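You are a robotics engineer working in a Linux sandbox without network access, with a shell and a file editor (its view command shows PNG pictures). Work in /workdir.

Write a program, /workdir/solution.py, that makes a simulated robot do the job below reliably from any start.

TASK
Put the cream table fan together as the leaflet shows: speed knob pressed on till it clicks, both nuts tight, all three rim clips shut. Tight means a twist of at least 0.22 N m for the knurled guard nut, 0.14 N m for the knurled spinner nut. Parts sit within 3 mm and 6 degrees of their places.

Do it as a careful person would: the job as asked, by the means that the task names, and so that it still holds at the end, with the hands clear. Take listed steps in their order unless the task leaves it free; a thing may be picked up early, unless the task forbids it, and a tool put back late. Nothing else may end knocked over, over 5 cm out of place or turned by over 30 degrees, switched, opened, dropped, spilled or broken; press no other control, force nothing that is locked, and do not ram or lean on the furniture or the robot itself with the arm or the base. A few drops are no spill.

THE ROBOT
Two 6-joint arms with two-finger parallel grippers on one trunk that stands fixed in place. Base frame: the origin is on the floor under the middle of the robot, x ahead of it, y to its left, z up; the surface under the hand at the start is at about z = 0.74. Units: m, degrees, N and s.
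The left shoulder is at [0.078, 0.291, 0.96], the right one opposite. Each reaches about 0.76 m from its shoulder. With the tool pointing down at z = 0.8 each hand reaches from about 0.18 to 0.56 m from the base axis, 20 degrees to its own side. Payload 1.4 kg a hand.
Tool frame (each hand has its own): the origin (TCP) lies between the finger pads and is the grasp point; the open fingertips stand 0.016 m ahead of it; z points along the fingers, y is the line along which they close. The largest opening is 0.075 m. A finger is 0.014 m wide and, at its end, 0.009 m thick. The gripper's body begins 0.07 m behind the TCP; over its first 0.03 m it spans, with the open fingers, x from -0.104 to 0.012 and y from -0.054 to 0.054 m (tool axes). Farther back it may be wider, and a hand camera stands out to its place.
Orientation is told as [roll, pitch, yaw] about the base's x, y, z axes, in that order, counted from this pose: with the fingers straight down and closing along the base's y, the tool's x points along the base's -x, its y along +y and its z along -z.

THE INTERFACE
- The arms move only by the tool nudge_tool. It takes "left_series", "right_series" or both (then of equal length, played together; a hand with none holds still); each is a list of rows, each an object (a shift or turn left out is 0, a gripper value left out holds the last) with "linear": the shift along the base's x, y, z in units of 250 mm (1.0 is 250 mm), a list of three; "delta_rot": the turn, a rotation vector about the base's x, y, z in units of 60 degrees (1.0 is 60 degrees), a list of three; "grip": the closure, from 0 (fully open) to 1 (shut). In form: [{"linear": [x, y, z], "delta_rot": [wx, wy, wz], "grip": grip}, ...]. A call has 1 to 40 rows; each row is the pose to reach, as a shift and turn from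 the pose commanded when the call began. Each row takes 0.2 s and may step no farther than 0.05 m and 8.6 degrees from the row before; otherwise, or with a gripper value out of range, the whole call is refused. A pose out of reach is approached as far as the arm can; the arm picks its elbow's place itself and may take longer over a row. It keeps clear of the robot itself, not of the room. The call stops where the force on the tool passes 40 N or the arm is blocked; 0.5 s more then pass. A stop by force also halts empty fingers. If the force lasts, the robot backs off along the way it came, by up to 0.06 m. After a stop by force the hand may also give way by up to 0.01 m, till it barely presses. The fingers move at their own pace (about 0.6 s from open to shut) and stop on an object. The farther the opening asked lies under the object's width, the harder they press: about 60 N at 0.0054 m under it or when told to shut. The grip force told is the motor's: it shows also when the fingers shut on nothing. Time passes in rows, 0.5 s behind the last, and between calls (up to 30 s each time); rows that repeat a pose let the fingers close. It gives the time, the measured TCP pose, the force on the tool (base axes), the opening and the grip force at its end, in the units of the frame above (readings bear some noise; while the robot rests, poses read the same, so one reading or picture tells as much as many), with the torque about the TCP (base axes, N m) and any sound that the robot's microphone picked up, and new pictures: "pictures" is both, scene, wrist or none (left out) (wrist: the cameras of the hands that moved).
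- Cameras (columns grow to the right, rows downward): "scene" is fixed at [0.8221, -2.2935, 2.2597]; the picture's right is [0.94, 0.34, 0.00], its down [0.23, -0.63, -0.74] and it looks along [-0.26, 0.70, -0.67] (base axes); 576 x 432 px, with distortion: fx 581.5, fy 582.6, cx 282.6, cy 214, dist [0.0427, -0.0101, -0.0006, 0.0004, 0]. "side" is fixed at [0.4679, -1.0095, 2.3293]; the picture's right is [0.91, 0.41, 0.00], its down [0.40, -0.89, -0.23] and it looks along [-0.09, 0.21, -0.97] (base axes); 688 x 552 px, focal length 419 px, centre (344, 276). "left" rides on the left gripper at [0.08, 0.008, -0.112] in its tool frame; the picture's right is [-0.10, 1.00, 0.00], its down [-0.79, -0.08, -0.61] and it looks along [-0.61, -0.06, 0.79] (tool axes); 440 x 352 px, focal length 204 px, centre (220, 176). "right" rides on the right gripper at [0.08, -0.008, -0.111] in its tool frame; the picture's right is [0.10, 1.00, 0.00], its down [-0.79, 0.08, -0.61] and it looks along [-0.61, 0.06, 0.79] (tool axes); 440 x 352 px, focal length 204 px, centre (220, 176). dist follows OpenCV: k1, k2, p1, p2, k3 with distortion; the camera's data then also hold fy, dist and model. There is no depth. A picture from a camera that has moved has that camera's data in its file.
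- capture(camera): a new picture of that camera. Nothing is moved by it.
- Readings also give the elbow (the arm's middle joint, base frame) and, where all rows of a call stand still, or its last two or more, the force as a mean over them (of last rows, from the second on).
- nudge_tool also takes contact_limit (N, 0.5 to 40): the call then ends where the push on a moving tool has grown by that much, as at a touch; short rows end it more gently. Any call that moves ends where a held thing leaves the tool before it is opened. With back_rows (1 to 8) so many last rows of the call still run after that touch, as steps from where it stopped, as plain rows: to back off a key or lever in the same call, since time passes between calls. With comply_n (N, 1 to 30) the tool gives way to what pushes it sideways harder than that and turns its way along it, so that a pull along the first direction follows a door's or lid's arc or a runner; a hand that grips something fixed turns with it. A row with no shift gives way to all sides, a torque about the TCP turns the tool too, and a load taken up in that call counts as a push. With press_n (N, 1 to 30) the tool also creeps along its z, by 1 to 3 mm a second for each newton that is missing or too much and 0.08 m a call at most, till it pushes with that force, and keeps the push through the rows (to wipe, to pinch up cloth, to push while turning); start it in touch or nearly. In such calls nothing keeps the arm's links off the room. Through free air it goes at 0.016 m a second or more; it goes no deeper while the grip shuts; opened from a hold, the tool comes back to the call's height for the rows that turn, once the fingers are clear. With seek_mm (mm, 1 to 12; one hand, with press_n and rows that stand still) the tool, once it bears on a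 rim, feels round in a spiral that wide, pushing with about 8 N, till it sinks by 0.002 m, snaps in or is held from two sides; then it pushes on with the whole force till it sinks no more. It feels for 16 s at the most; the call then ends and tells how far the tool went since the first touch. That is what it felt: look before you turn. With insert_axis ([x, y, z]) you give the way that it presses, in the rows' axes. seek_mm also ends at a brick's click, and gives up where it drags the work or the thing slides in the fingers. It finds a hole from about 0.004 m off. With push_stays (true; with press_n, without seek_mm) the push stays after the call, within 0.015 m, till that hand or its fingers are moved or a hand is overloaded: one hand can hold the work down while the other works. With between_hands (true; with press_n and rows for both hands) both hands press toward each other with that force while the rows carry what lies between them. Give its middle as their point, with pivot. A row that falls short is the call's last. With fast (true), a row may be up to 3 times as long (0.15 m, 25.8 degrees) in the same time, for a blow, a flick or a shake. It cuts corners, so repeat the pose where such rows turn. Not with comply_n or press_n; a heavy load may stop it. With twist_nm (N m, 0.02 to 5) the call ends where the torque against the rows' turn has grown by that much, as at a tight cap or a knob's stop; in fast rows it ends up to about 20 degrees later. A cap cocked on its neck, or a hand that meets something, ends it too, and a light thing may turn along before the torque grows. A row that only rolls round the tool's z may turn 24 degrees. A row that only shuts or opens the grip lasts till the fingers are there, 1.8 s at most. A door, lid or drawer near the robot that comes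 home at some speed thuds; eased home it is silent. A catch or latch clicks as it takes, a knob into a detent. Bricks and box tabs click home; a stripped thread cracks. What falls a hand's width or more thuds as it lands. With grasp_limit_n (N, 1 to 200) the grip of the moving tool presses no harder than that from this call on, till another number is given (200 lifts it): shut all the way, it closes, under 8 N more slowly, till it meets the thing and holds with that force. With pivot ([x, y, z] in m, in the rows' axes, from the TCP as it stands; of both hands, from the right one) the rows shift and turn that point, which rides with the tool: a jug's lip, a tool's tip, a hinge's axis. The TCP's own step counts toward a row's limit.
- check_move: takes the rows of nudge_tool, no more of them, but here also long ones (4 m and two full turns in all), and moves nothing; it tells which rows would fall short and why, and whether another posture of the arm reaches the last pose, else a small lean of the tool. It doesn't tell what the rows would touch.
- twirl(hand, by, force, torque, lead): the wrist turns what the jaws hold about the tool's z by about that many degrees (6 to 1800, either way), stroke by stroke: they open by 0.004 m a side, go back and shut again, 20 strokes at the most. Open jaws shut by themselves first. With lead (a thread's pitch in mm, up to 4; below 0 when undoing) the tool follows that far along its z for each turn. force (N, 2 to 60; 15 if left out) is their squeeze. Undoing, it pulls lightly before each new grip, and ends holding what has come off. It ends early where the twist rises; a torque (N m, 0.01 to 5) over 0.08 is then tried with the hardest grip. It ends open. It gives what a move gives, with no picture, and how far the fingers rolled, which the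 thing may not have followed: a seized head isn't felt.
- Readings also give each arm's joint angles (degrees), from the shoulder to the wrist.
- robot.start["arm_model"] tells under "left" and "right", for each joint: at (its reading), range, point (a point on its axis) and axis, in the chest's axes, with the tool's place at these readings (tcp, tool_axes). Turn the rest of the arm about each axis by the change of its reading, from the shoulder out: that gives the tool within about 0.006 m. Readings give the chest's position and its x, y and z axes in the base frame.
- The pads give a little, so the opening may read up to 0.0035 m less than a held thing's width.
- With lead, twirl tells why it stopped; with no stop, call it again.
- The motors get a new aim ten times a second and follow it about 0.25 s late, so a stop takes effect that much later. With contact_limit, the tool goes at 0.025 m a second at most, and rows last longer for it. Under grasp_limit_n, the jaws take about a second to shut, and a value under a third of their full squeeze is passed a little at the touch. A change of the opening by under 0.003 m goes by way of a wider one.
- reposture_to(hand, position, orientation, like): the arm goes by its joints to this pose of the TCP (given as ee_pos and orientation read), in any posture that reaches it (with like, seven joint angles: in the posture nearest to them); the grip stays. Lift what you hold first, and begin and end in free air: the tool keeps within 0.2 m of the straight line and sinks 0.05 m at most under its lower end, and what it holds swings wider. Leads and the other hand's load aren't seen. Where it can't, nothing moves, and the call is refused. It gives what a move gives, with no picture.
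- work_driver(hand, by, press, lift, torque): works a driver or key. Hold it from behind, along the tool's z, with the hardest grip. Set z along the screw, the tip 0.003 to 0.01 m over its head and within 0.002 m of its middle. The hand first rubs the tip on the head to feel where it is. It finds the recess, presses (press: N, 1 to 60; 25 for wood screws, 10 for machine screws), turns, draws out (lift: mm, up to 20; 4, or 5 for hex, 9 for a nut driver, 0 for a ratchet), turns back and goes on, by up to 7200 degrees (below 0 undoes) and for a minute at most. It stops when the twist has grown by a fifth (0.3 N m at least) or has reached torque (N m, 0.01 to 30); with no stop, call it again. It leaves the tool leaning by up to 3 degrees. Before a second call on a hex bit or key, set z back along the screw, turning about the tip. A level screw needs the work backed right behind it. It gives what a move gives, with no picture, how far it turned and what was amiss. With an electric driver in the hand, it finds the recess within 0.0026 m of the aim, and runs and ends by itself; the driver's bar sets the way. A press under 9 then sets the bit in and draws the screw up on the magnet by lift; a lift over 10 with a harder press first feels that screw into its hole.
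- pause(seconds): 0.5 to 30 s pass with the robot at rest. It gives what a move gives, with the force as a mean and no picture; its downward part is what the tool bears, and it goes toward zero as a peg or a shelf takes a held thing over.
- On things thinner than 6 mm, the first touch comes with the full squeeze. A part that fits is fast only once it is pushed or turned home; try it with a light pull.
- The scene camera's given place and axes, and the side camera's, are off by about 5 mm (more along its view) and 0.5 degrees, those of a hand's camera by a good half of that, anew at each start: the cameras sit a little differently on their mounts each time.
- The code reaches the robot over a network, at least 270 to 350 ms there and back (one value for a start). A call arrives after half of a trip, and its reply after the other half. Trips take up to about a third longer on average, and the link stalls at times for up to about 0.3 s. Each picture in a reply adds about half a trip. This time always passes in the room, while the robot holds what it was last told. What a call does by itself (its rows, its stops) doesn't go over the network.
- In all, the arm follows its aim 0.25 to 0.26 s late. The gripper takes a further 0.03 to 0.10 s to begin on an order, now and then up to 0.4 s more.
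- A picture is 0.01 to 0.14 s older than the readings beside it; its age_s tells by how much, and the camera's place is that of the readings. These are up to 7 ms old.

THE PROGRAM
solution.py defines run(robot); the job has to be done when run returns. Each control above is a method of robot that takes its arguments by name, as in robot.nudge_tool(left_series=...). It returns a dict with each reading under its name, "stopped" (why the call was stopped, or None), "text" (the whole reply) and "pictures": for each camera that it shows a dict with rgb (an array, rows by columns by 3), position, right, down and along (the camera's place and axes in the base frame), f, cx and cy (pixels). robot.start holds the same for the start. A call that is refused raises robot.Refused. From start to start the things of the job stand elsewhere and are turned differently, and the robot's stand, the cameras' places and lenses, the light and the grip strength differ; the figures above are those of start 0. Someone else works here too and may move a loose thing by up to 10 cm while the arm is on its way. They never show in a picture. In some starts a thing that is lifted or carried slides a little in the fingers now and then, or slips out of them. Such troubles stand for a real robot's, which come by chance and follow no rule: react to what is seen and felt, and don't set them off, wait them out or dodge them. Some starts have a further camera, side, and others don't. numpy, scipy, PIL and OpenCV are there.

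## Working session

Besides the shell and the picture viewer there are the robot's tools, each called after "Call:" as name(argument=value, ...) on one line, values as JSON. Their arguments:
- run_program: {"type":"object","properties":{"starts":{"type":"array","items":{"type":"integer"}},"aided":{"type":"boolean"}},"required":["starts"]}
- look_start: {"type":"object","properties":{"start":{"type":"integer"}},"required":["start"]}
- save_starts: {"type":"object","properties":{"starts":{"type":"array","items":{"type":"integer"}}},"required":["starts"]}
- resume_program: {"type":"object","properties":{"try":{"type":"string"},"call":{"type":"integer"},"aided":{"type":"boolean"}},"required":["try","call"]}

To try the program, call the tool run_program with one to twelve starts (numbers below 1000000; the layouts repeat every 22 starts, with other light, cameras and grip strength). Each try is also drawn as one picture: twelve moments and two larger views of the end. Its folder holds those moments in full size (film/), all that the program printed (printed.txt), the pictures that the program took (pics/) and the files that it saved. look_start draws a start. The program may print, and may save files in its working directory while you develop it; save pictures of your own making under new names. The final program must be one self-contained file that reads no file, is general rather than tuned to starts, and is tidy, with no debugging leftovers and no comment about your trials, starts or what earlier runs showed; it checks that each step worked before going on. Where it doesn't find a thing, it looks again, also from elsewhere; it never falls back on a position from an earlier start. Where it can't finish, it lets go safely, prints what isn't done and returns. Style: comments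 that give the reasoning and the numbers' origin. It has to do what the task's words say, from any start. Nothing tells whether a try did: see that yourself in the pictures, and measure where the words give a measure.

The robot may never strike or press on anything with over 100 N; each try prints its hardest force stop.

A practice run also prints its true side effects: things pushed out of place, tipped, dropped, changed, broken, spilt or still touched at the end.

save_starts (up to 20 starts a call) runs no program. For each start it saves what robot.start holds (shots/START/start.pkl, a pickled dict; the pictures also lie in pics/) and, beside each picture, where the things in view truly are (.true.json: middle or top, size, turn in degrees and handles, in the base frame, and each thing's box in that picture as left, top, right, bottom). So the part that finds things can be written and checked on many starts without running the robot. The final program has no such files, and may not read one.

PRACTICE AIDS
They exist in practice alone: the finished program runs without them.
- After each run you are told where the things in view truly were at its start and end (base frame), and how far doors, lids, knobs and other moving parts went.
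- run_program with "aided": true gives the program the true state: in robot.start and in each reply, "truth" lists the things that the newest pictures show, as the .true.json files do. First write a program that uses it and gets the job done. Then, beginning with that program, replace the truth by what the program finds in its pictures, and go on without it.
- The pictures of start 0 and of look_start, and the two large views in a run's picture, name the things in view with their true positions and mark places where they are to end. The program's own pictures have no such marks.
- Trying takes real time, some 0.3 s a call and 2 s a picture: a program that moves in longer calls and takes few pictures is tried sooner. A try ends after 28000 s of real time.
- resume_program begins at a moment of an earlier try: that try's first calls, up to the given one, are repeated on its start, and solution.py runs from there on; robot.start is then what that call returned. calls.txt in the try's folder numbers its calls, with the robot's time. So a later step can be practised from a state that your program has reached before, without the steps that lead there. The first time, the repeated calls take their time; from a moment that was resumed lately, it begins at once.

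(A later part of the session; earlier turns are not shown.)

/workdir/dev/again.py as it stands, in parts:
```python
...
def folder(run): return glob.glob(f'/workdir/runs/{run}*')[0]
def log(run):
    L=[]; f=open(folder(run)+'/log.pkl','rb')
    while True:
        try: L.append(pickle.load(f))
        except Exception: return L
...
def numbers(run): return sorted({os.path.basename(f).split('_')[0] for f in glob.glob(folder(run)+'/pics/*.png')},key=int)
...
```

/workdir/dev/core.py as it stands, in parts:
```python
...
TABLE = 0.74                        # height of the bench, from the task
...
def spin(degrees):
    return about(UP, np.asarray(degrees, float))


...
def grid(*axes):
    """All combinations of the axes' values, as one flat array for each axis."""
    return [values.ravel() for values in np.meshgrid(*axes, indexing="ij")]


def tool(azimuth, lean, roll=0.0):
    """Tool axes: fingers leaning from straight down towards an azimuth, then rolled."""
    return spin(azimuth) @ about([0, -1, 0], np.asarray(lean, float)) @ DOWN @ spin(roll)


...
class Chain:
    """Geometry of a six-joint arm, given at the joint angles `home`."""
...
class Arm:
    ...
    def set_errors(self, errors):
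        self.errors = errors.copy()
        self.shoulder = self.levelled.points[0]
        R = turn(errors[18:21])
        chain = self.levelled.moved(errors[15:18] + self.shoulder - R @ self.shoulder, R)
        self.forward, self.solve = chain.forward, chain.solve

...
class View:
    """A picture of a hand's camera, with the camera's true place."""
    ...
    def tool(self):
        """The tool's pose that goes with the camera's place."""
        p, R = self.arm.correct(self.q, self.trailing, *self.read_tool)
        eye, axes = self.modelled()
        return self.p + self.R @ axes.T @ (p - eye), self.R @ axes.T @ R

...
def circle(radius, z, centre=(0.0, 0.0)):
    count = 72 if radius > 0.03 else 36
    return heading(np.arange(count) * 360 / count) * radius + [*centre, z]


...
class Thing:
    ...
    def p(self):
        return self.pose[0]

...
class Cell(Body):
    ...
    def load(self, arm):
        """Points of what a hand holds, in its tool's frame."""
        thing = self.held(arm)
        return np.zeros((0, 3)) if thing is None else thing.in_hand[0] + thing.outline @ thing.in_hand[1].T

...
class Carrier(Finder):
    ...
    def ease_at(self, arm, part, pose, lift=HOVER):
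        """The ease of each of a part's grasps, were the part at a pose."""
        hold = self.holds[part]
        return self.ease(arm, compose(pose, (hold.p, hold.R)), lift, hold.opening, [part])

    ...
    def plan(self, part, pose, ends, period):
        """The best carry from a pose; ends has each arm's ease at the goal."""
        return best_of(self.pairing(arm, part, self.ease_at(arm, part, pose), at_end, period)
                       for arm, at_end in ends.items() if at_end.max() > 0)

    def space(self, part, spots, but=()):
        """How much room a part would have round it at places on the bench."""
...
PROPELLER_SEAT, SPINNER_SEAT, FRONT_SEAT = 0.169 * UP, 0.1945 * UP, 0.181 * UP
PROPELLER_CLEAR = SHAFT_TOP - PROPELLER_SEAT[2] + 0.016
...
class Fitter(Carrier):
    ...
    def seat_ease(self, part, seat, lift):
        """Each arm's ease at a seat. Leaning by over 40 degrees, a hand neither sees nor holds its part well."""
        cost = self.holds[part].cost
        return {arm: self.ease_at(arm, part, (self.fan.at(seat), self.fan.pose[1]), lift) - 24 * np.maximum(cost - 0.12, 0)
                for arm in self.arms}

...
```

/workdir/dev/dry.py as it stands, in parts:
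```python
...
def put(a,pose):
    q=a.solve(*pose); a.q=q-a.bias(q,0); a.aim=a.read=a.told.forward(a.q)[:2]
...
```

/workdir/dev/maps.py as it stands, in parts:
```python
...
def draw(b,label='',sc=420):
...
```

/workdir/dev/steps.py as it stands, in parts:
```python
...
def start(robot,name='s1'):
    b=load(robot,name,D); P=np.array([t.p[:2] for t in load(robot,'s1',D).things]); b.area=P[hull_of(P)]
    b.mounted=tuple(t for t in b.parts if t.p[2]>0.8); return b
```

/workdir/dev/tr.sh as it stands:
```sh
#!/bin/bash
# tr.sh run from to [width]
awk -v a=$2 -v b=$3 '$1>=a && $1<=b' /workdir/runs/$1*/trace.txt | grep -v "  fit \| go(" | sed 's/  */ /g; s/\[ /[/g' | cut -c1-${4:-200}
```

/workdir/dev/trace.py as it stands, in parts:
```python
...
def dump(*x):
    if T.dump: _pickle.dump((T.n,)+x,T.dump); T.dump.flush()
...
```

View /workdir/runs/029_start2/film.png

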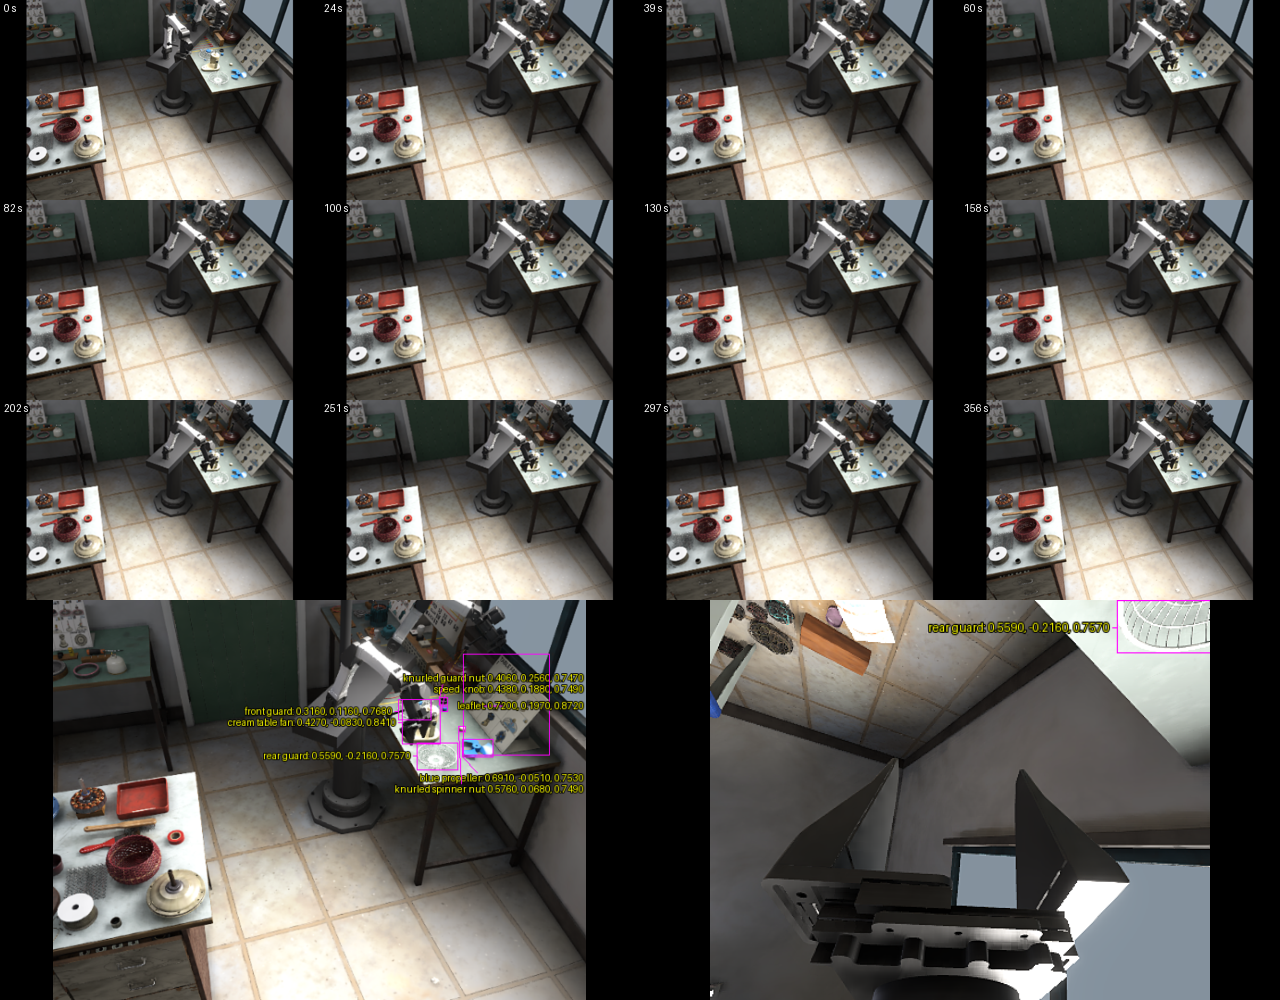

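```bash
cd /workdir; head -103 runs/029_start2/printed.txt | sed 's/  */ /g; s/\[ /[/g' | paste - - | cut -c1-150
```

```text
right 46.496612328663964	[0, 0, -1] [0. 0. -0.2] [-0.1 0.2 1.1] [0. -0.4 -0.1]
[0, 0, -1] [-0.1 0.1 -1.3] [-0. 0.1 1.2] [0. -0.4 -0.1]	[0, 0, -1] [0.3 0.2 -1.6] [-0.4 0. 0.5] [0. -0.3 -0.2]
[0, 0, -1] [0.1 -0.1 -3.5] [-0.3 0.3 1.4] [0. -0.3 -0.2]	[0, 0, -1] [-0.1 0.2 -4.7] [-0. 0.1 1.6] [0. -0.4 -0.1]
[0, 0, -1] [-0.1 0.2 -4.7] [-0. 0.1 0.6] [0. -0.4 -0.1]	[0, 0, -1] [-0.1 0.3 -5.9] [-0.1 -0.1 0.8] [0. -0.3 -0.2]
[0, 0, -1] [-0.1 -0.1 -6.6] [-0.1 0.3 0.5] [0. -0.3 -0.1]	[0, 0, 1] [-0.1 -0.1 -6.5] [-0.1 0.3 1.4] [0. -0.3 -0.1]
[0, 0, 1] [-0.3 -0.2 -6.5] [0.1 0.4 2.4] [0. -0.4 -0.1]	[0, 0, 1] [-0.3 0.2 -6. ] [0.1 -0. 2.9] [0. -0.4 -0.1]
[0, 0, 1] [-0.4 0.3 -5.6] [0.2 -0.1 3.5] [0. -0.4 -0.1]	[0, 0, 1] [-0.5 0.3 -5.5] [0.3 -0.1 4.4] [0. -0.4 -0.1]
[0, 0, 1] [0.1 0. -3.2] [-0.2 0.2 3.1] [0. -0.3 -0.1]	[0, 0, 1] [-0.3 0.2 -2.3] [0.1 -0. 3.2] [0. -0.4 -0.1]
[0, 0, 1] [-0.4 0.3 -1.8] [0.2 -0.1 3.7] [0. -0.4 -0.1]	[0, 0, 1] [-0.7 0.3 -0.6] [0.6 -0.1 3.5] [0. -0.5 -0.1]
[0, 0, 1] [-0.7 0.5 0.5] [0.5 -0.3 3.4] [0. -0.5 -0.1]	[0, 0, 1] [-0.1 -0. 2.6] [-0.1 0.2 2.3] [0. -0.3 -0.1]
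[0, 0, 1] [-0.2 0.1 2.8] [0.1 0.1 3.1] [0. -0.3 -0.1]	[0, 0, -1] [-0.3 0.2 2.8] [0.1 -0. 2.1] [0. -0.3 -0.1]
[0, 0, -1] [-0.1 0.4 2.8] [-0. -0.2 1.1] [0. -0.3 -0.1]	[0, 0, -1] [-0. 0.4 2.3] [-0.1 -0.2 0.6] [0. -0.2 -0.1]
[0, 0, -1] [0.4 0.2 1.2] [-0.5 0. 0.7] [0. -0.2 -0.1]	[0, 0, -1] [-0.2 0.7 0.4] [0. -0.5 0.5] [0. -0.3 -0.1]
[0, 0, -1] [-0.6 0. -1.9] [0.5 0.2 1.8] [0. -0.4 -0.1]	[0, 0, -1] [-0.9 0.2 -2.8] [0.7 0. 1.7] [0. -0.4 -0.1]
[0, 0, -1] [-0.6 -0.2 -2.7] [0.4 0.4 0.6] [0. -0.4 -0.1]	[0, 0, -1] [-0.6 1. -4. ] [0.4 -0.8 0.9] [0. -0.4 -0.1]
[0, 0, -1] [-0.1 0.2 -4.3] [-0.1 0. 0.2] [0. -0.3 -0.1]	[0, 0, -1] [-0.4 0.4 -6.1] [0.3 -0.2 1. ] [0. -0.3 -0.1]
[0, 0, -1] [-0. 0.1 -6. ] [-0.1 0.1 -0.1] [0. -0.2 -0.1]	[0, 0.7, 0] [-0.1 0.3 -6. ] [-0.1 0.6 -0.1] [0. -0.2 -0.1]
[0, 0.7, 0] [0.1 0.8 -5.5] [-0.3 0.9 -0.6] [0. -0.1 -0.1]	[0, 0.7, 0] [0. 1.8 -6. ] [-0.2 0.5 -0.1] [0. -0.2 -0.2]
[0, 0.7, 0] [0.1 2. -6. ] [-0.2 1. -0.1] [0. -0.2 -0.2]	[0, 0.7, 0] [0.1 2.9 -5.9] [-0.3 0.8 -0.2] [0. -0.2 -0.2]
[0, 0.7, 0] [-0. 3.9 -6.8] [-0.1 0.5 0.7] [0. -0.2 -0.2]	[0, 0.7, 0] [-0. 4.7 -6.9] [-0.1 0.5 0.8] [0. -0.2 -0.2]
[0, 0.7, 0] [-0. 4.7 -6.9] [-0.1 1.2 0.8] [0. -0.2 -0.2]	[0, -0.7, 0] [-0. 4.7 -6.9] [-0.1 0.5 0.8] [0. -0.2 -0.2]
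[0, -0.7, 0] [-0.1 4.5 -6.9] [-0.1 -0.1 0.8] [0. -0.2 -0.2]	[0, -0.7, 0] [0.2 3.9 -6.9] [-0.4 -0.2 0.8] [0. -0.2 -0.2]
[0, -0.7, 0] [0.2 3.6 -6.8] [-0.3 -0.5 0.7] [0. -0.2 -0.1]	[0, -0.7, 0] [0.2 3. -6.8] [-0.4 -0.6 0.7] [0. -0.2 -0.1]
[0, -0.7, 0] [0.2 2.6 -6.7] [-0.4 -1. 0.6] [0. -0.2 -0.1]	[0, -0.7, 0] [0.3 2.5 -6.6] [-0.4 -1.5 0.5] [0. -0.2 0. ]
[0, -0.7, 0] [0.2 2.6 -6.6] [-0.4 -2.3 0.5] [0. -0.2 0. ]	[0, -0.7, 0] [0.1 0.9 -6.8] [-0.2 -1.4 0.7] [0. -0.2 0. ]
[0, -0.7, 0] [0.5 0.1 -6.6] [-0.6 -1.3 0.5] [0.1 -0.2 0.2]	[0.7, 0, 0] [0.5 0.1 -6.5] [0.1 -1.3 0.4] [0.1 -0.1 0.2]
[0.7, 0, 0] [1.1 0.1 -4.9] [0.1 -1.3 -1.2] [0.1 0. 0.2]	[0.7, 0, 0] [2.2 -0.4 -4.8] [-0.2 -0.8 -1.3] [0.1 0.1 0.2]
[0.7, 0, 0] [2.2 -0.4 -5. ] [0.5 -0.8 -1.1] [0.1 0.1 0.2]	[0.7, 0, 0] [2.9 -0.3 -5.2] [0.5 -0.9 -0.9] [0.1 0.1 0.2]
[0.7, 0, 0] [3.9 -0.3 -4.9] [0.1 -0.9 -1.2] [0.1 0.1 0.2]	[0.7, 0, 0] [4.7 -0.3 -4.7] [0. -0.9 -1.4] [0.1 0.2 0.2]
[0.7, 0, 0] [4.7 -0.3 -4.7] [0.7 -0.9 -1.4] [0.1 0.2 0.2]	[-0.7, 0, 0] [4.8 -0.4 -4.5] [-0. -0.8 -1.6] [0.1 0.2 0.2]
[-0.7, 0, 0] [4.7 -0.5 -4.5] [-0.6 -0.7 -1.6] [0.1 0.2 0.2]	[-0.7, 0, 0] [4.7 -0.5 -4.6] [-1.3 -0.7 -1.5] [0.1 0.2 0.2]
[-0.7, 0, 0] [4.7 -0.5 -4.6] [-2. -0.7 -1.5] [0.1 0.2 0.2]	[-0.7, 0, 0] [3.5 0.1 -6. ] [-1.5 -1.3 -0.1] [0.1 0. 0.1]
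[-0.7, 0, 0] [2.6 -0.2 -7.5] [-1.3 -0.9 1.4] [0.1 -0.3 0.2]	[-0.7, 0, 0] [0.5 -0.2 -8.6] [0.1 -1. 2.5] [0.1 -0.4 0.2]
[-0.7, 0, 0] [0.4 -0.4 -8.9] [-0.6 -0.8 2.8] [0.1 -0.5 0.2]	[-0.7, 0, 0] [-0.7 -0.1 -8.4] [-0.1 -1.1 2.3] [0.1 -0.5 0.2]
[-0.7, 0, 0] [-2.1 -0.3 -8.7] [0.6 -0.9 2.6] [0.1 -0.5 0.2]	slow [-1.3 -0.9 -7.1] [-0.2 -0.3 1. ] [0.1 -0.3 0.2]
slow [-1.1 -1.1 -6.4] [-0.4 -0. 0.3] [0.1 -0.3 0.2]	slow [-1.3 -1.7 -6.6] [-0.2 0.5 0.5] [0.2 -0.3 0.2]
slow [-1.2 -1.9 -6. ] [-0.4 0.7 -0.1] [0.1 -0.3 0.2]	slow [-1.3 -1.2 -6.4] [-0.2 0. 0.3] [0.2 -0.3 0.1]
slow [-1.4 -1.3 -6.7] [-0.1 0.1 0.6] [0.2 -0.3 0.1]	fast [-2.1 -1.5 -6.6] [0.5 0.3 0.5] [0.2 -0.4 0.1]
fast [-1.7 -1.1 -6.7] [0.1 -0.1 0.6] [0.2 -0.2 0.1]	fast [-2.3 -1.4 -7.6] [0.8 0.3 1.5] [0.2 -0.4 0.1]
fast [-2.4 -1.3 -6.7] [0.8 0.1 0.6] [0.2 -0.3 0.1]	fast [-2.5 -1.4 -6.6] [1. 0.2 0.5] [0.2 -0.3 0.1]
fast [-2.2 -1.6 -6.1] [0.6 0.4 0. ] [0.2 -0.3 0.2]	side [-1.1 -1.6 -5.3] [-0.4 0.5 -0.8] [0.1 -0.2 0.2]
side [-0.8 -0.5 -3.4] [-0.8 -0.7 -2.7] [0.2 0.1 0.1]	side [-1.2 -1.4 -7. ] [-0.4 0.2 0.9] [0.2 -0.3 0. ]
side [-1.9 -1.3 -5.3] [0.4 0.2 -0.8] [0.2 -0.1 0. ]	side [-1.2 -0.7 -6.1] [-0.4 -0.5 0. ] [0.1 -0.2 0.1]
side [-1.6 -1.3 -4.5] [0.1 0.1 -1.6] [0.1 0. 0.2]	side+ [-1.8 -0.9 -4.8] [0.3 -0.3 -1.3] [-0. -0.1 0.1]
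side+ [-1.5 -1. -4.2] [-0.1 -0.2 -1.9] [-0. 0. 0.1]	side+ [-1.9 -1. -5. ] [0.3 -0.2 -1.1] [-0. -0.1 0.1]
side+ [-1.3 -1.1 -3.2] [-0.3 -0.1 -2.9] [-0. 0.1 0.1]	side+ [-1.5 -0.9 -4.5] [-0. -0.3 -1.6] [0.1 0. 0.2]
side+ [-1.4 -1.2 -4. ] [-0.1 0. -2.1] [0.1 0. 0.2]	dither [-2.1 -1.2 -6.6] [0.5 -0. 0.5] [0.1 -0.3 0.1]
dither [-0.4 -2. -5.4] [-1.1 0.8 -0.7] [0.1 0.1 0.1]	dither [-2.6 -1.5 -8. ] [1. 0.3 1.9] [0.1 -0.4 0.1]
dither [-2.2 -2.1 -5.9] [0.7 1. -0.2] [0.1 -0.1 0.1]	dither [-2.1 -1.3 -6.8] [0.6 0.1 0.7] [0.1 -0.3 -0. ]
dither [-1.9 -1.4 -5.6] [0.3 0.3 -0.5] [0.1 0. 0.1]	pause [-1.8 -1.4 -5.5] [0.2 0.2 -0.6] [0.1 0. 0.1]
pause [-1.8 -1.4 -5.5] [0.2 0.2 -0.6] [0.1 0. 0.1]	pause [-1.8 -1.4 -5.4] [0.2 0.2 -0.7] [0.1 0. 0.1]
left 63.68479156172931	
```

```bash
cd /workdir; export OMP_NUM_THREADS=1 OPENBLAS_NUM_THREADS=1; cat > dev/tru.py <<'E'
"tru.py run name from to: truth of a thing in the replies"
import sys; sys.path.insert(0,'dev')
from again import log
L=log(sys.argv[1])
for k,(n,kw,r) in enumerate(L):
    if int(sys.argv[3])<=k<=int(sys.argv[4]):
        t=r.get('truth') or []
        if isinstance(t,dict): t=t.get('things',[])
        for x in t:
            if sys.argv[2] in x['name'] and r['pictures']: print(k,r.get('clock'),{a:b for a,b in x.items() if a not in('box','name')})
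E
python3 dev/tru.py 028_start22 "rear guard" 128 205; python3 dev/tru.py 028_start31 "front guard" 628 650
```

```text
131 None {'centre': [0.571, -0.274, 0.779], 'size': [0.18, 0.18, 0.034], 'yaw': 64.0, 'tilt': 7, 'foot_top_z': [0.748, 0.81]}
135 None {'centre': [0.449, -0.057, 0.96], 'size': [0.18, 0.18, 0.034], 'yaw': 135.0, 'tilt': 6, 'foot_top_z': [0.929, 0.99]}
136 None {'centre': [0.45, -0.057, 0.959], 'size': [0.18, 0.18, 0.034], 'yaw': 135.0, 'tilt': 6, 'foot_top_z': [0.929, 0.99]}
150 None {'centre': [0.584, -0.273, 0.757], 'size': [0.18, 0.18, 0.034], 'yaw': 61.0, 'tilt': 0, 'foot_top_z': [0.74, 0.774]}
152 None {'centre': [0.584, -0.273, 0.757], 'size': [0.18, 0.18, 0.034], 'yaw': 61.0, 'tilt': 0, 'foot_top_z': [0.74, 0.774]}
156 None {'centre': [0.582, -0.27, 0.779], 'size': [0.18, 0.18, 0.034], 'yaw': 63.0, 'tilt': 6, 'foot_top_z': [0.75, 0.808]}
160 None {'centre': [0.445, -0.056, 0.967], 'size': [0.18, 0.18, 0.034], 'yaw': 137.0, 'tilt': 2, 'foot_top_z': [0.945, 0.989]}
161 None {'centre': [0.445, -0.056, 0.967], 'size': [0.18, 0.18, 0.034], 'yaw': 137.0, 'tilt': 2, 'foot_top_z': [0.945, 0.989]}
163 None {'centre': [0.448, -0.052, 0.972], 'size': [0.18, 0.18, 0.034], 'yaw': 137.0, 'tilt': 1, 'foot_top_z': [0.954, 0.991]}
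164 None {'centre': [0.448, -0.052, 0.972], 'size': [0.18, 0.18, 0.034], 'yaw': 137.0, 'tilt': 1, 'foot_top_z': [0.954, 0.991]}
166 None {'centre': [0.447, -0.053, 0.931], 'size': [0.18, 0.18, 0.034], 'yaw': 138.0, 'tilt': 1, 'foot_top_z': [0.913, 0.949]}
167 None {'centre': [0.447, -0.053, 0.931], 'size': [0.18, 0.18, 0.034], 'yaw': 138.0, 'tilt': 1, 'foot_top_z': [0.913, 0.949]}
181 None {'centre': [0.436, -0.058, 0.917], 'size': [0.18, 0.18, 0.034], 'yaw': 136.0, 'tilt': 19, 'foot_top_z': [0.861, 0.972]}
182 None {'centre': [0.436, -0.058, 0.917], 'size': [0.18, 0.18, 0.034], 'yaw': 136.0, 'tilt': 19, 'foot_top_z': [0.861, 0.972]}
187 None {'centre': [0.438, -0.058, 0.917], 'size': [0.18, 0.18, 0.034], 'yaw': 169.0, 'tilt': 18, 'foot_top_z': [0.861, 0.973]}
189 None {'centre': [0.438, -0.058, 0.917], 'size': [0.18, 0.18, 0.034], 'yaw': 169.0, 'tilt': 18, 'foot_top_z': [0.861, 0.973]}
194 None {'centre': [0.438, -0.058, 0.917], 'size': [0.18, 0.18, 0.034], 'yaw': 169.0, 'tilt': 18, 'foot_top_z': [0.861, 0.973]}
196 None {'centre': [0.438, -0.058, 0.917], 'size': [0.18, 0.18, 0.034], 'yaw': 169.0, 'tilt': 18, 'foot_top_z': [0.861, 0.973]}
201 None {'centre': [0.438, -0.058, 0.917], 'size': [0.18, 0.18, 0.034], 'yaw': 169.0, 'tilt': 18, 'foot_top_z': [0.861, 0.973]}
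205 None {'centre': [0.438, -0.058, 0.917], 'size': [0.18, 0.18, 0.034], 'yaw': 169.0, 'tilt': 18, 'foot_top_z': [0.861, 0.973]}
630 None {'centre': [0.35, 0.038, 0.797], 'size': [0.187, 0.187, 0.056], 'yaw': -37.0, 'tilt': 1, 'foot_top_z': [0.766, 0.828]}
634 None {'centre': [0.489, -0.091, 0.98], 'size': [0.187, 0.187, 0.056], 'yaw': -12.0, 'tilt': 3, 'foot_top_z': [0.944, 1.015]}
635 None {'centre': [0.489, -0.091, 0.98], 'size': [0.187, 0.187, 0.056], 'yaw': -12.0, 'tilt': 3, 'foot_top_z': [0.944, 1.015]}
637 None {'centre': [0.495, -0.088, 0.994], 'size': [0.187, 0.187, 0.056], 'yaw': -10.0, 'tilt': 1, 'foot_top_z': [0.964, 1.024]}
638 None {'centre': [0.495, -0.088, 0.994], 'size': [0.187, 0.187, 0.056], 'yaw': -10.0, 'tilt': 1, 'foot_top_z': [0.964, 1.024]}
645 None {'centre': [0.494, -0.09, 0.949], 'size': [0.187, 0.187, 0.056], 'yaw': -10.0, 'tilt': 0, 'foot_top_z': [0.921, 0.977]}
649 None {'centre': [0.494, -0.09, 0.949], 'size': [0.187, 0.187, 0.056], 'yaw': -10.0, 'tilt': 0, 'foot_top_z': [0.921, 0.977]}
```

```bash
cd /workdir; cat dev/dry.py; cat dev/maps.py | head -40; dev/tr.sh 028_start25 130 260 170 | grep -v "track_\|refit\|settle\|confirm" | head -60
```

```text
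"the whole job without physics or pictures: tests the planning on the true layouts"
import sys,json,glob,pickle,time; sys.path.insert(0,'/workdir/dev')
from core import *
import core
np.set_printoptions(linewidth=200,suppress=True,precision=3)
NAMES={'fan':'cream table fan','speed knob':'speed knob','rear guard':'rear guard','guard nut':'knurled guard nut','propeller':'blue propeller','spinner nut':'knurled spinner nut','front guard':'front guard'}
def true_pose(T,t):
    x=T[NAMES[t.name]]; c=np.array(x['centre'])
    if t.name=='fan': c=c+0.03*heading(x['yaw']+90)
    return np.r_[c[:2],x['foot_top_z'][0]],spin(x['yaw']+(6 if t.name=='propeller' else 0))
def put(a,pose):
    q=a.solve(*pose); a.q=q-a.bias(q,0); a.aim=a.read=a.told.forward(a.q)[:2]
class Fake:
    Refused=ZeroDivisionError
    def __init__(s,k): s.start=pickle.load(open(f'/workdir/shots/{k}/start.pkl','rb'))
class Dry(Fitter):
    out=''; rows=0; calls=0; pics=0; near=None; turned=0; shut=()
    def play(s,arm,p,R,width=None,**o):
        s.rows+=len(p); s.calls+=1; stop=None
        P=np.r_[[arm.aim[0]],p]; Q=np.r_[[arm.aim[1]],R]
        assert norm(np.diff(P,axis=0)).max()<0.05 and np.degrees(norm(rotvec(Q[1:]@inverse(Q[:-1])))).max()<8.6
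        arm.aim=arm.read=(p[-1],R[-1]); arm.q=arm.told.solve(*arm.read)
        if width is not None:
            arm.width=width
            if width==0 and o['grasp_limit_n']!=30:
                t=min(s.things[1:],key=lambda t:t.distance(arm.pose()[0][None])[0]); arm.width=s.holds[t].width
        if 'twist_nm' in o:
            s.turned+=1
            if s.turned%4==0 or o['twist_nm']>0.2: stop='torque'
        for t in s.things:
            if t.holder: t.pose=compose(t.holder.pose(),t.in_hand)
        return {'stopped':stop,'heard':'snap'}
    def look(s,arm): s.pics+=1; return None
    def confirm(s,*a): pass
    def track_fan(s,*a): pass
    def track_load(s,*a): pass
    def refit(s,t,*a):
        t.strayed=False; return True
    def locate(s,t,*a,**k): t.strayed=False; t.pose=(t.p,spin(t.yaw+s.random.uniform(-10,10))); return True
    def lift_off(s,*a): return False
    def measure_nut(s,arm,nut,place): s.place(nut,(s.fan.at(place),np.eye(3))); return 0
    def seated(s,part,seat,views,proud=0): s.place(part,(s.fan.at(seat),spin(part.yaw))); return True
    def is_shut(s,c,v): return c in s.shut
    def push_clip(s,c,l):
        m,arm,R=max((s.pusher(a,c) for a in s.arms),key=lambda w:w[0]); s.out+=' c%s%.1f'%(arm.name[0],m); super().push_clip(c,l); s.shut=(*s.shut,c)
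    def pick(s,part,plan):
        s.out+=' %s:%s%.1f/%d'%(part.name[:3],plan.arm.name[0],plan.mark,s.holds[part].cost[plan.row,0]/.003+.5); super().pick(part,plan)
    def drag(s,d):
        v=d.hubs[-1]-d.hubs[0]; a=np.radians(bearing(v)-s.propeller.yaw-d.blade)
        s.out+=' DRAG:%s%d@%d,dn%d,m%.1f'%(d.arm.name[0],norm(v)*1000,bearing(v),11*np.cos(a)-15*np.sin(a),d.mark); super().drag(d)
    def follow(s,*a,push=0,**k): return super().follow(*a,**k)
    def lean_on(s,arm,push=0):
        if push>9: s.sounds+='snap'; s.out+=' press:%s%d'%(arm.name[0],np.degrees(np.arccos(-arm.pose()[1][2,2])))
        return super().lean_on(arm,push)
    def track_clips(s,*a): pass
    def set_down(s,*a): s.out+='>'; super().set_down(*a)
    def stroke_ease(s,*a):
        r=super().stroke_ease(*a); s.out+=' s%d'%r[0]; return r
    def watch(s,*a,**k):
        r=super().watch(*a,**k); s.out+='' if r else '-w'; return r
core.fit=lambda *a,**k:Fit(None,0)
def layout(k,shift=(-0.008,0,0)):
    T={}
    for f in glob.glob(f'/workdir/shots/{k}/pics/*.true.json')+glob.glob(f'/workdir/shots/{k+22}/pics/*.true.json'):
        for x in json.load(open(f))['things']: T.setdefault(x['name'],x)
    b=Dry(Fake(k))
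    for t in b.things: p,R=true_pose(T,t); t.pose=(p+shift,R)
    for a in b.arms: put(a,(np.array([0.26,0.38*a.side,1.03]),tool(15*a.side,8)))
    x=T.get('leaflet')
    if x:
        u,v=np.meshgrid(np.linspace(-.2,.2,30),np.linspace(-.18,.18,30)); y=x['yaw']
        b.clutter=cKDTree(np.array(x['centre'])+shift+u.reshape(-1,1)*heading(y)+v.reshape(-1,1)*(heading(y+90)+UP)*0.707)
    corners=np.concatenate([circle(t.radius,0,t.p[:2])[:,:2] for t in b.things]); b.area=corners[hull_of(corners)]
    return b
if __name__=='__main__':
  for k in map(int,sys.argv[1:]):
    b=layout(k); t0=time.time()
    try:
        for step in (b.fit_knob,b.fit_rear_guard,b.fit_guard_nut,b.fit_propeller,b.fit_spinner,b.fit_front_guard,b.shut_clips,b.clear_hands): step()
    except Trouble as e: b.out+=' !!! '+str(e)
    print(k,b.out,'| %d calls %d pics %ds'%(b.calls,b.pics,time.time()-t0),flush=True)
import sys; sys.path.insert(0,'/workdir/dev')
from dry import *
from again import tile
def draw(b,label='',sc=420):
    im=np.full((int(.85*sc),int(1.0*sc),3),255,np.uint8)
    px=lambda p:(int((0.5-p[1])*sc),int((0.87-p[0])*sc))
    if b.clutter:
        for p in b.clutter.data[::3]: cv2.circle(im,px(p),1,(150,150,150),-1)
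    cv2.polylines(im,[np.array([px(p) for p in b.area])],True,(200,200,200))
    for a in b.arms:
        cv2.circle(im,px(a.shoulder),4,(0,0,0),-1); cv2.circle(im,px(a.shoulder),int(.6*sc),(180,220,180),1)
    for t,c in zip(b.things,[(0,160,200),(120,120,0),(255,100,0),(100,100,100),(0,0,0),(255,0,0),(0,0,255)]):
        for s in t.shape.solids+t.shape.marks:
            cv2.polylines(im,[cv2.convexHull(np.array([px(p) for p in t.at(s)]))],True,c)
    cv2.circle(im,px(b.fan.p),int(.09*sc),(0,200,255),1)
    cv2.putText(im,label,(5,20),0,.6,(0,0,0),2); return im
if __name__=='__main__':
    ims=[]
    for k in map(int,sys.argv[1:]):
        b=layout(k); ims.append(draw(b,str(k)+' %.2f %.2f'%tuple(norm((b.propeller.p-a.shoulder)[:2]) for a in b.arms)))
    tile(ims,4)
 130 257 lean_on(right) -> {} p[496.5 -202.5 799.8] F[0.1, -0.1, 0.7] 
 132 259 seated(speed knob,[0. -0.098 0.024],(v)) -> True 
 132 259 fit_rear_guard()
 132 259 look_ahead()
 132 259 plan_drag(f) -> Drag(-0.33 left b0 [-21.2 -21.2 0. ]) 
 132 259 plan_drag(f) -> Drag(-0.33 left b0 [-21.2 -21.2 0. ]) 
 132 259 drag(Drag(-0.33 left b0 [-21.2 -21.2 0. ]))
 132 259 touch(left,.,propeller,[0.056 0. 0.011],0.007,f)
 135 271 grip(left,0,30) -> {} w0.1 F11.7 
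 144 289 lean_on(left,4) -> {} p[719.9 17.3 760.9] F[1.5, -0.9, 2.9] 
 146 295 lean_on(left) -> {} p[705.3 5.9 765.5] F[0.4, 0.6, 0.9] 
 148 297 locate(propeller,(v)) -> False [712.8 -52.9 740.5] y87.9 t0.0 err[0. 2.6 0.5] y-1.7 tt0 
 148 297 find_again(propeller)
 151 303 watch(left,[0.713 -0.053 0.74 ],f,(0.25,0.31),(propeller)) -> True 
 154 309 watch(left,[0.713 -0.053 0.74 ],f,(0.25,0.31),(propeller)) -> True 
 157 319 watch(right,[0.713 -0.053 0.74 ],f,(0.25,0.31),(propeller)) -> True 
 160 326 watch(right,[0.713 -0.053 0.74 ],f,(0.25,0.31),(propeller)) -> True 
 163 333 locate(propeller,(v,v,v,v)) -> True [711.8 -52.4 739.9] y89.8 t0.0 
 163 333 plan_drag(f) -> Drag(-0.29 left b0 [-26. 15. 0.]) 
 163 333 drag(Drag(-0.29 left b0 [-26. 15. 0.]))
 163 333 touch(left,.,propeller,[0.056 0. 0.011],0.007,f)
 172 354 lean_on(left,4) -> {} p[705.8 8.7 762.3] F[0.4, -0.3, 4.3] 
 174 360 lean_on(left) -> {} p[680.2 20. 765.3] F[-0.9, 0.2, -0.6] 
 176 362 locate(propeller,(v)) -> False [685.5 -41.7 740. ] y89.7 t0.0 err[-8.1 8.4 -0. ] y-5.0 tt0 
 176 362 find_again(propeller)
 179 371 watch(left,[0.685 -0.042 0.74 ],f,(0.25,0.31),(propeller)) -> True 
 182 378 watch(left,[0.685 -0.042 0.74 ],f,(0.25,0.31),(propeller)) -> True 
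 186 389 watch(right,[0.685 -0.042 0.74 ],f,(0.25,0.31),(propeller)) -> True 
 190 399 watch(right,[0.685 -0.042 0.74 ],f,(0.25,0.31),(propeller)) -> True 
 193 406 locate(propeller,(v,v,v,v)) -> True [691.8 -46.1 740. ] y94.9 t0.0 
 193 406 plan_drag(f) -> Drag(-0.30 right b0 [15. -26. 0.]) 
 193 406 drag(Drag(-0.30 right b0 [15. -26. 0.]))
 193 406 touch(right,.,propeller,[0.056 0. 0.011],0.007,f)
 202 430 lean_on(right,4) -> {} p[682.3 7. 763.3] F[-0.8, 0.5, 5.2] 
 204 435 lean_on(right) -> {} p[692.5 -9.3 765.8] F[1.5, 0.8, -0.4] 
 206 437 locate(propeller,(v)) -> False [703.7 -62.4 739.7] y94.7 t0.0 err[-0.5 7.4 -0.3] y-4.0 tt0 
 206 437 find_again(propeller)
 209 451 watch(left,[0.704 -0.062 0.74 ],f,(0.25,0.31),(propeller)) -> True 
 211 455 watch(left,[0.704 -0.062 0.74 ],f,(0.25,0.31),(propeller)) -> True 
 214 465 watch(right,[0.704 -0.062 0.74 ],f,(0.25,0.31),(propeller)) -> True 
 216 472 watch(right,[0.704 -0.062 0.74 ],f,(0.25,0.31),(propeller)) -> True 
 218 477 locate(propeller,(v,v,v,v)) -> True [702.2 -66.3 739.9] y98.8 t0.0 
 218 477 plan_drag(f) -> Drag(-0.28 left b0 [7.8 -29. 0. ]) 
 218 477 drag(Drag(-0.28 left b0 [7.8 -29. 0. ]))
 218 477 touch(left,.,propeller,[0.056 0. 0.011],0.007,f)
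 225 495 lean_on(left,4) -> {} p[687.8 -7.4 762.2] F[1.0, 0.3, 3.4] 
 227 501 lean_on(left) -> {} p[698.4 -29.2 765.2] F[1.5, 0.5, 0.1] 
 229 503 locate(propeller,(v)) -> False [712.9 -89. 740.3] y98.6 t0.0 err[-5. 4.4 0.3] y-3.1 tt0 
 229 503 find_again(propeller)
 232 510 watch(left,[0.713 -0.089 0.74 ],f,(0.25,0.31),(propeller)) -> True 
 235 515 watch(left,[0.713 -0.089 0.74 ],f,(0.25,0.31),(propeller)) -> True 
 239 526 watch(right,[0.713 -0.089 0.74 ],f,(0.25,0.31),(propeller)) -> True 
 242 533 watch(right,[0.713 -0.089 0.74 ],f,(0.25,0.31),(propeller)) -> True 
 245 540 locate(propeller,(v,v,v,v)) -> True [716. -89.6 740. ] y101.4 t0.0 
 245 540 plan_drag(f) -> Drag(0.00 left b0 [-105. 181.9 0. ]) 
 245 540 shift_nut(guard nut,.)
 245 540 stroke_ease(guard nut,[0. 0. 0.151]) -> (100,{}) 
 245 540 relay(guard nut,f,right)
 245 540 pick(guard nut,Plan(1.24 left row7 way32 turn300))
 246 545 grip(left,0.0682,30) -> {} w67.9 F0.0 
```

```bash
cd /workdir; export OMP_NUM_THREADS=1 OPENBLAS_NUM_THREADS=1; python3 dev/maps.py 3 9 13 18 10 21 0 2 5 7 14 16; dev/tr.sh 028_start25 260 345 170 | grep "drag\|pick\|relay\|shift\|locate.*True\|set_down"; grep -A7 " frame " runs/028_start25/trace.txt | cut -c1-100
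```

```text
 263 574 plan_drag(f) -> Drag(-0.00 left b0 [-95. 164.5 0. ]) 
 263 574 drag(Drag(-0.00 left b0 [-95. 164.5 0. ]))
 289 643 locate(propeller,(v,v,v,v)) -> True [619.3 62.6 740.5] y98.4 t0.0 
 289 643 pick(rear guard,Plan(2.20 right row2 way6 turn180))
 337 715 pick(guard nut,Plan(1.28 right row7 way10 turn10))
  55   109 frame 1.68 [ 3.9 -2.3 -0. ]
  55   109 fan [ 563.9 -129.9  740. ] y-43.7 t0.0 err[-0.1 -1.2  0. ] y-0.4 tt0
  55   109 front guard [433.3  -5.4 740. ] y73.7 t0.0 err[ 0.1 -0.7 -0. ] y-0.0 tt0
  55   109 propeller [726.3 -41.  740. ] y88.4 t0.0 err[-1.2  4.1 -0. ] y-0.3 tt0
  55   109 rear guard [ 666.  -272.8  740. ] y134.6 t0.0 err[-1.  -0.8  0. ] y-0.1 tt0
  55   109 guard nut [629.8  61.6 740. ] y-0.0 t0.0 err[ 0.5 -0.5  0. ] tt0
  55   109 speed knob [525.4 228.7 740. ] y-0.0 t0.0 err[ 1.  -0.4  0. ] tt0
  55   109 spinner nut [447.4 177.2 740. ] y-0.0 t0.0 err[ 0.6 -0.6 -0. ] tt0
```

View /workdir/pics/a.png

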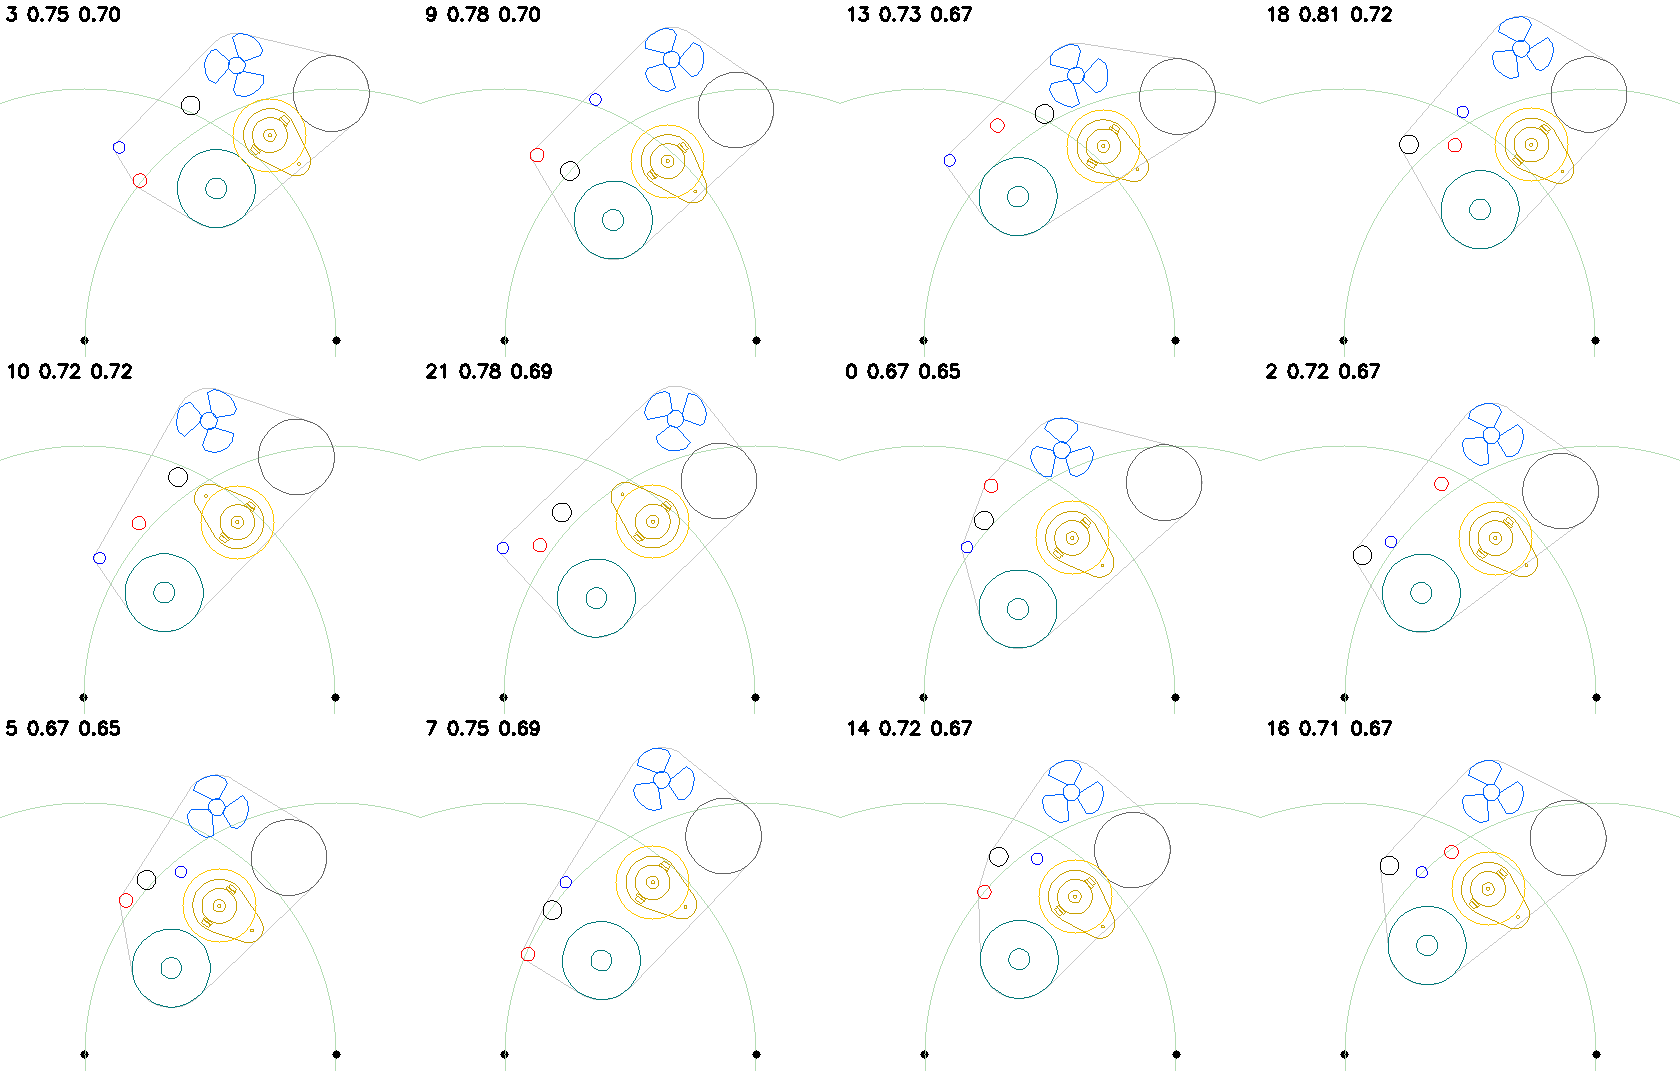

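```bash
cd /workdir; export OMP_NUM_THREADS=1 OPENBLAS_NUM_THREADS=1; cat > dev/st.py <<'E'
"states from dump.pkl: D=dumps(run); b=build(run,entry,cls); views(run,b,entry)"
import sys,pickle,glob,os; sys.path.insert(0,'/workdir/dev')
from dry import *
from again import log,folder,tile,numbers
def dumps(run):
    D=[]; f=open(folder(run)+'/dump.pkl','rb')
    while True:
        try: D.append(pickle.load(f))
        except Exception: return D
def at(D,n,name=None,kind=None): return [d for d in D if d[0]<=n and name in(None,d[2]) and kind in(None,d[1])][-1]
_L={}
def LOG(run):
    if run not in _L: _L[run]=log(run)
    return _L[run]
class Start:
    Refused=ZeroDivisionError
    def __init__(s,run):
        s.start=dict(LOG(run)[0][2]); s.start['pictures']={c:dict(p,rgb=np.zeros((352,440,3),np.uint8)) for c,p in s.start['pictures'].items()}
def build(run,D,d,cls=Dry):
    b=cls(Start(run)); s=d[6]
    for a,(ch,err,q,tr,read,w) in zip(b.arms,s['arms']):
        a.levelled=Chain(*ch); a.set_errors(err); a.q,a.trailing,a.read,a.width=q,tr,read,w; a.aim=read
    for t in b.things:
        t.pose,h,t.in_hand,t.on_fan,t.strayed=s['things'][t.name][:5]; t.holder=h and getattr(b,h); t.as_gripped=t.in_hand
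    b.area=s['area']; c=[x[7] for x in D if x[1]=='locate' and x[7] is not None]
    b.clutter=cKDTree(c[0]) if c else None
    b.truth,b.frame=s['truth'],s['frame']
    return b
def picture(run,n,hand):
    L=LOG(run); k=numbers(run)[sum(bool(x[2]['pictures']) for x in L[:n])]
    return cv2.imread(folder(run)+f'/pics/{k}_{hand}.png')[...,::-1].copy()
def views(run,b,d):
    out=[]
    for s in d[3]:
        v=View.__new__(View); v.__dict__.update(s); v.arm=getattr(b,s['hand']); v.rgb=picture(run,s['n'],s['hand']); v._levels=v._covered=None; out.append(v)
    return out
E
cat > /tmp/a.py <<'E'
import sys; sys.path.insert(0,'/workdir/dev')
from st import *
from maps import draw
run='028_start25'; D=dumps(run); b=build(run,D,at(D,540))
for a in b.arms: put(a,(np.array([0.26,0.38*a.side,1.03]),tool(15*a.side,8)))
P=b.propeller; ends=b.seat_ease(P,PROPELLER_SEAT,PROPELLER_CLEAR)
for a in b.arms:
    print(a.name,'ends',ends[a].max(1).round(2)); print('start',b.ease_at(a,P,P.pose).max(1).round(2))
print((ends[b.right]>0).astype(int)[5:])
im=draw(b,'',900); sc=900; px=lambda p:(int((0.5-p[1])*sc),int((0.87-p[0])*sc))
spots=np.transpose(grid(np.arange(0.2,0.8,0.02),np.arange(-0.4,0.4,0.02),[TABLE])); sp=b.space(P,spots)
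for s in spots[sp>0.0]:
    m=max(b.plan(P,(s,spin(y)),ends,None).mark for y in (0,20,40)); l=b.ease_at(b.left,P,(s,spin(0))).max()
    cv2.circle(im,px(s),6,(0,int(min(255,m*128)),0) if m else (0,0,255),-1)
    if l>0: cv2.circle(im,px(s),8,(255,0,0),1)
cv2.imwrite('pics/a.png',im)
E
python3 /tmp/a.py
```

```text
left ends [-5.2  -5.2  -5.2  -5.2  -5.2  -5.2  -5.2  -5.2  -5.2  -5.56 -5.92 -0.23]
start [-5.2  -5.2  -5.2  -5.2  -5.2  -5.2   0.44  1.    1.    1.    1.    0.35]
right ends [-5.2  -5.2  -5.2  -5.2  -5.2  -5.2   0.86  1.    1.    0.64  0.28 -0.08]
start [-5.2  -5.2  -5.2  -5.2  -5.2  -5.2  -5.2  -5.2  -5.2  -0.18 -0.07 -2.07]
[[0 0 0 0 0 0 0 0 0 0 0 0 0 0 0 0 0 0 0 0 0 0 0 0 0 0 0 0 0 0 0 0 0 0 0 0]
 [0 0 0 1 1 1 1 1 1 1 0 0 0 0 0 0 0 0 0 0 0 0 0 0 0 0 0 0 0 0 0 0 0 0 0 0]
 [0 0 1 1 1 1 1 1 1 1 1 1 0 0 0 0 0 0 0 0 0 0 0 0 0 0 0 0 0 0 0 0 0 0 0 0]
 [0 1 1 1 1 1 1 1 1 1 1 1 0 0 0 0 0 0 0 0 0 0 0 0 0 0 0 0 0 0 0 0 0 0 0 0]
 [0 1 1 1 1 1 1 1 1 1 1 1 1 0 0 0 0 0 0 0 0 0 0 0 0 0 0 0 0 0 0 0 0 0 0 0]
 [0 1 1 1 1 1 1 1 1 1 1 1 1 0 0 0 0 0 0 0 0 0 0 0 0 0 0 0 0 0 0 0 0 0 0 0]
 [0 0 0 0 0 0 0 0 0 0 0 0 0 0 0 0 0 0 0 0 0 0 0 0 0 0 0 0 0 0 0 0 0 0 0 0]]
```

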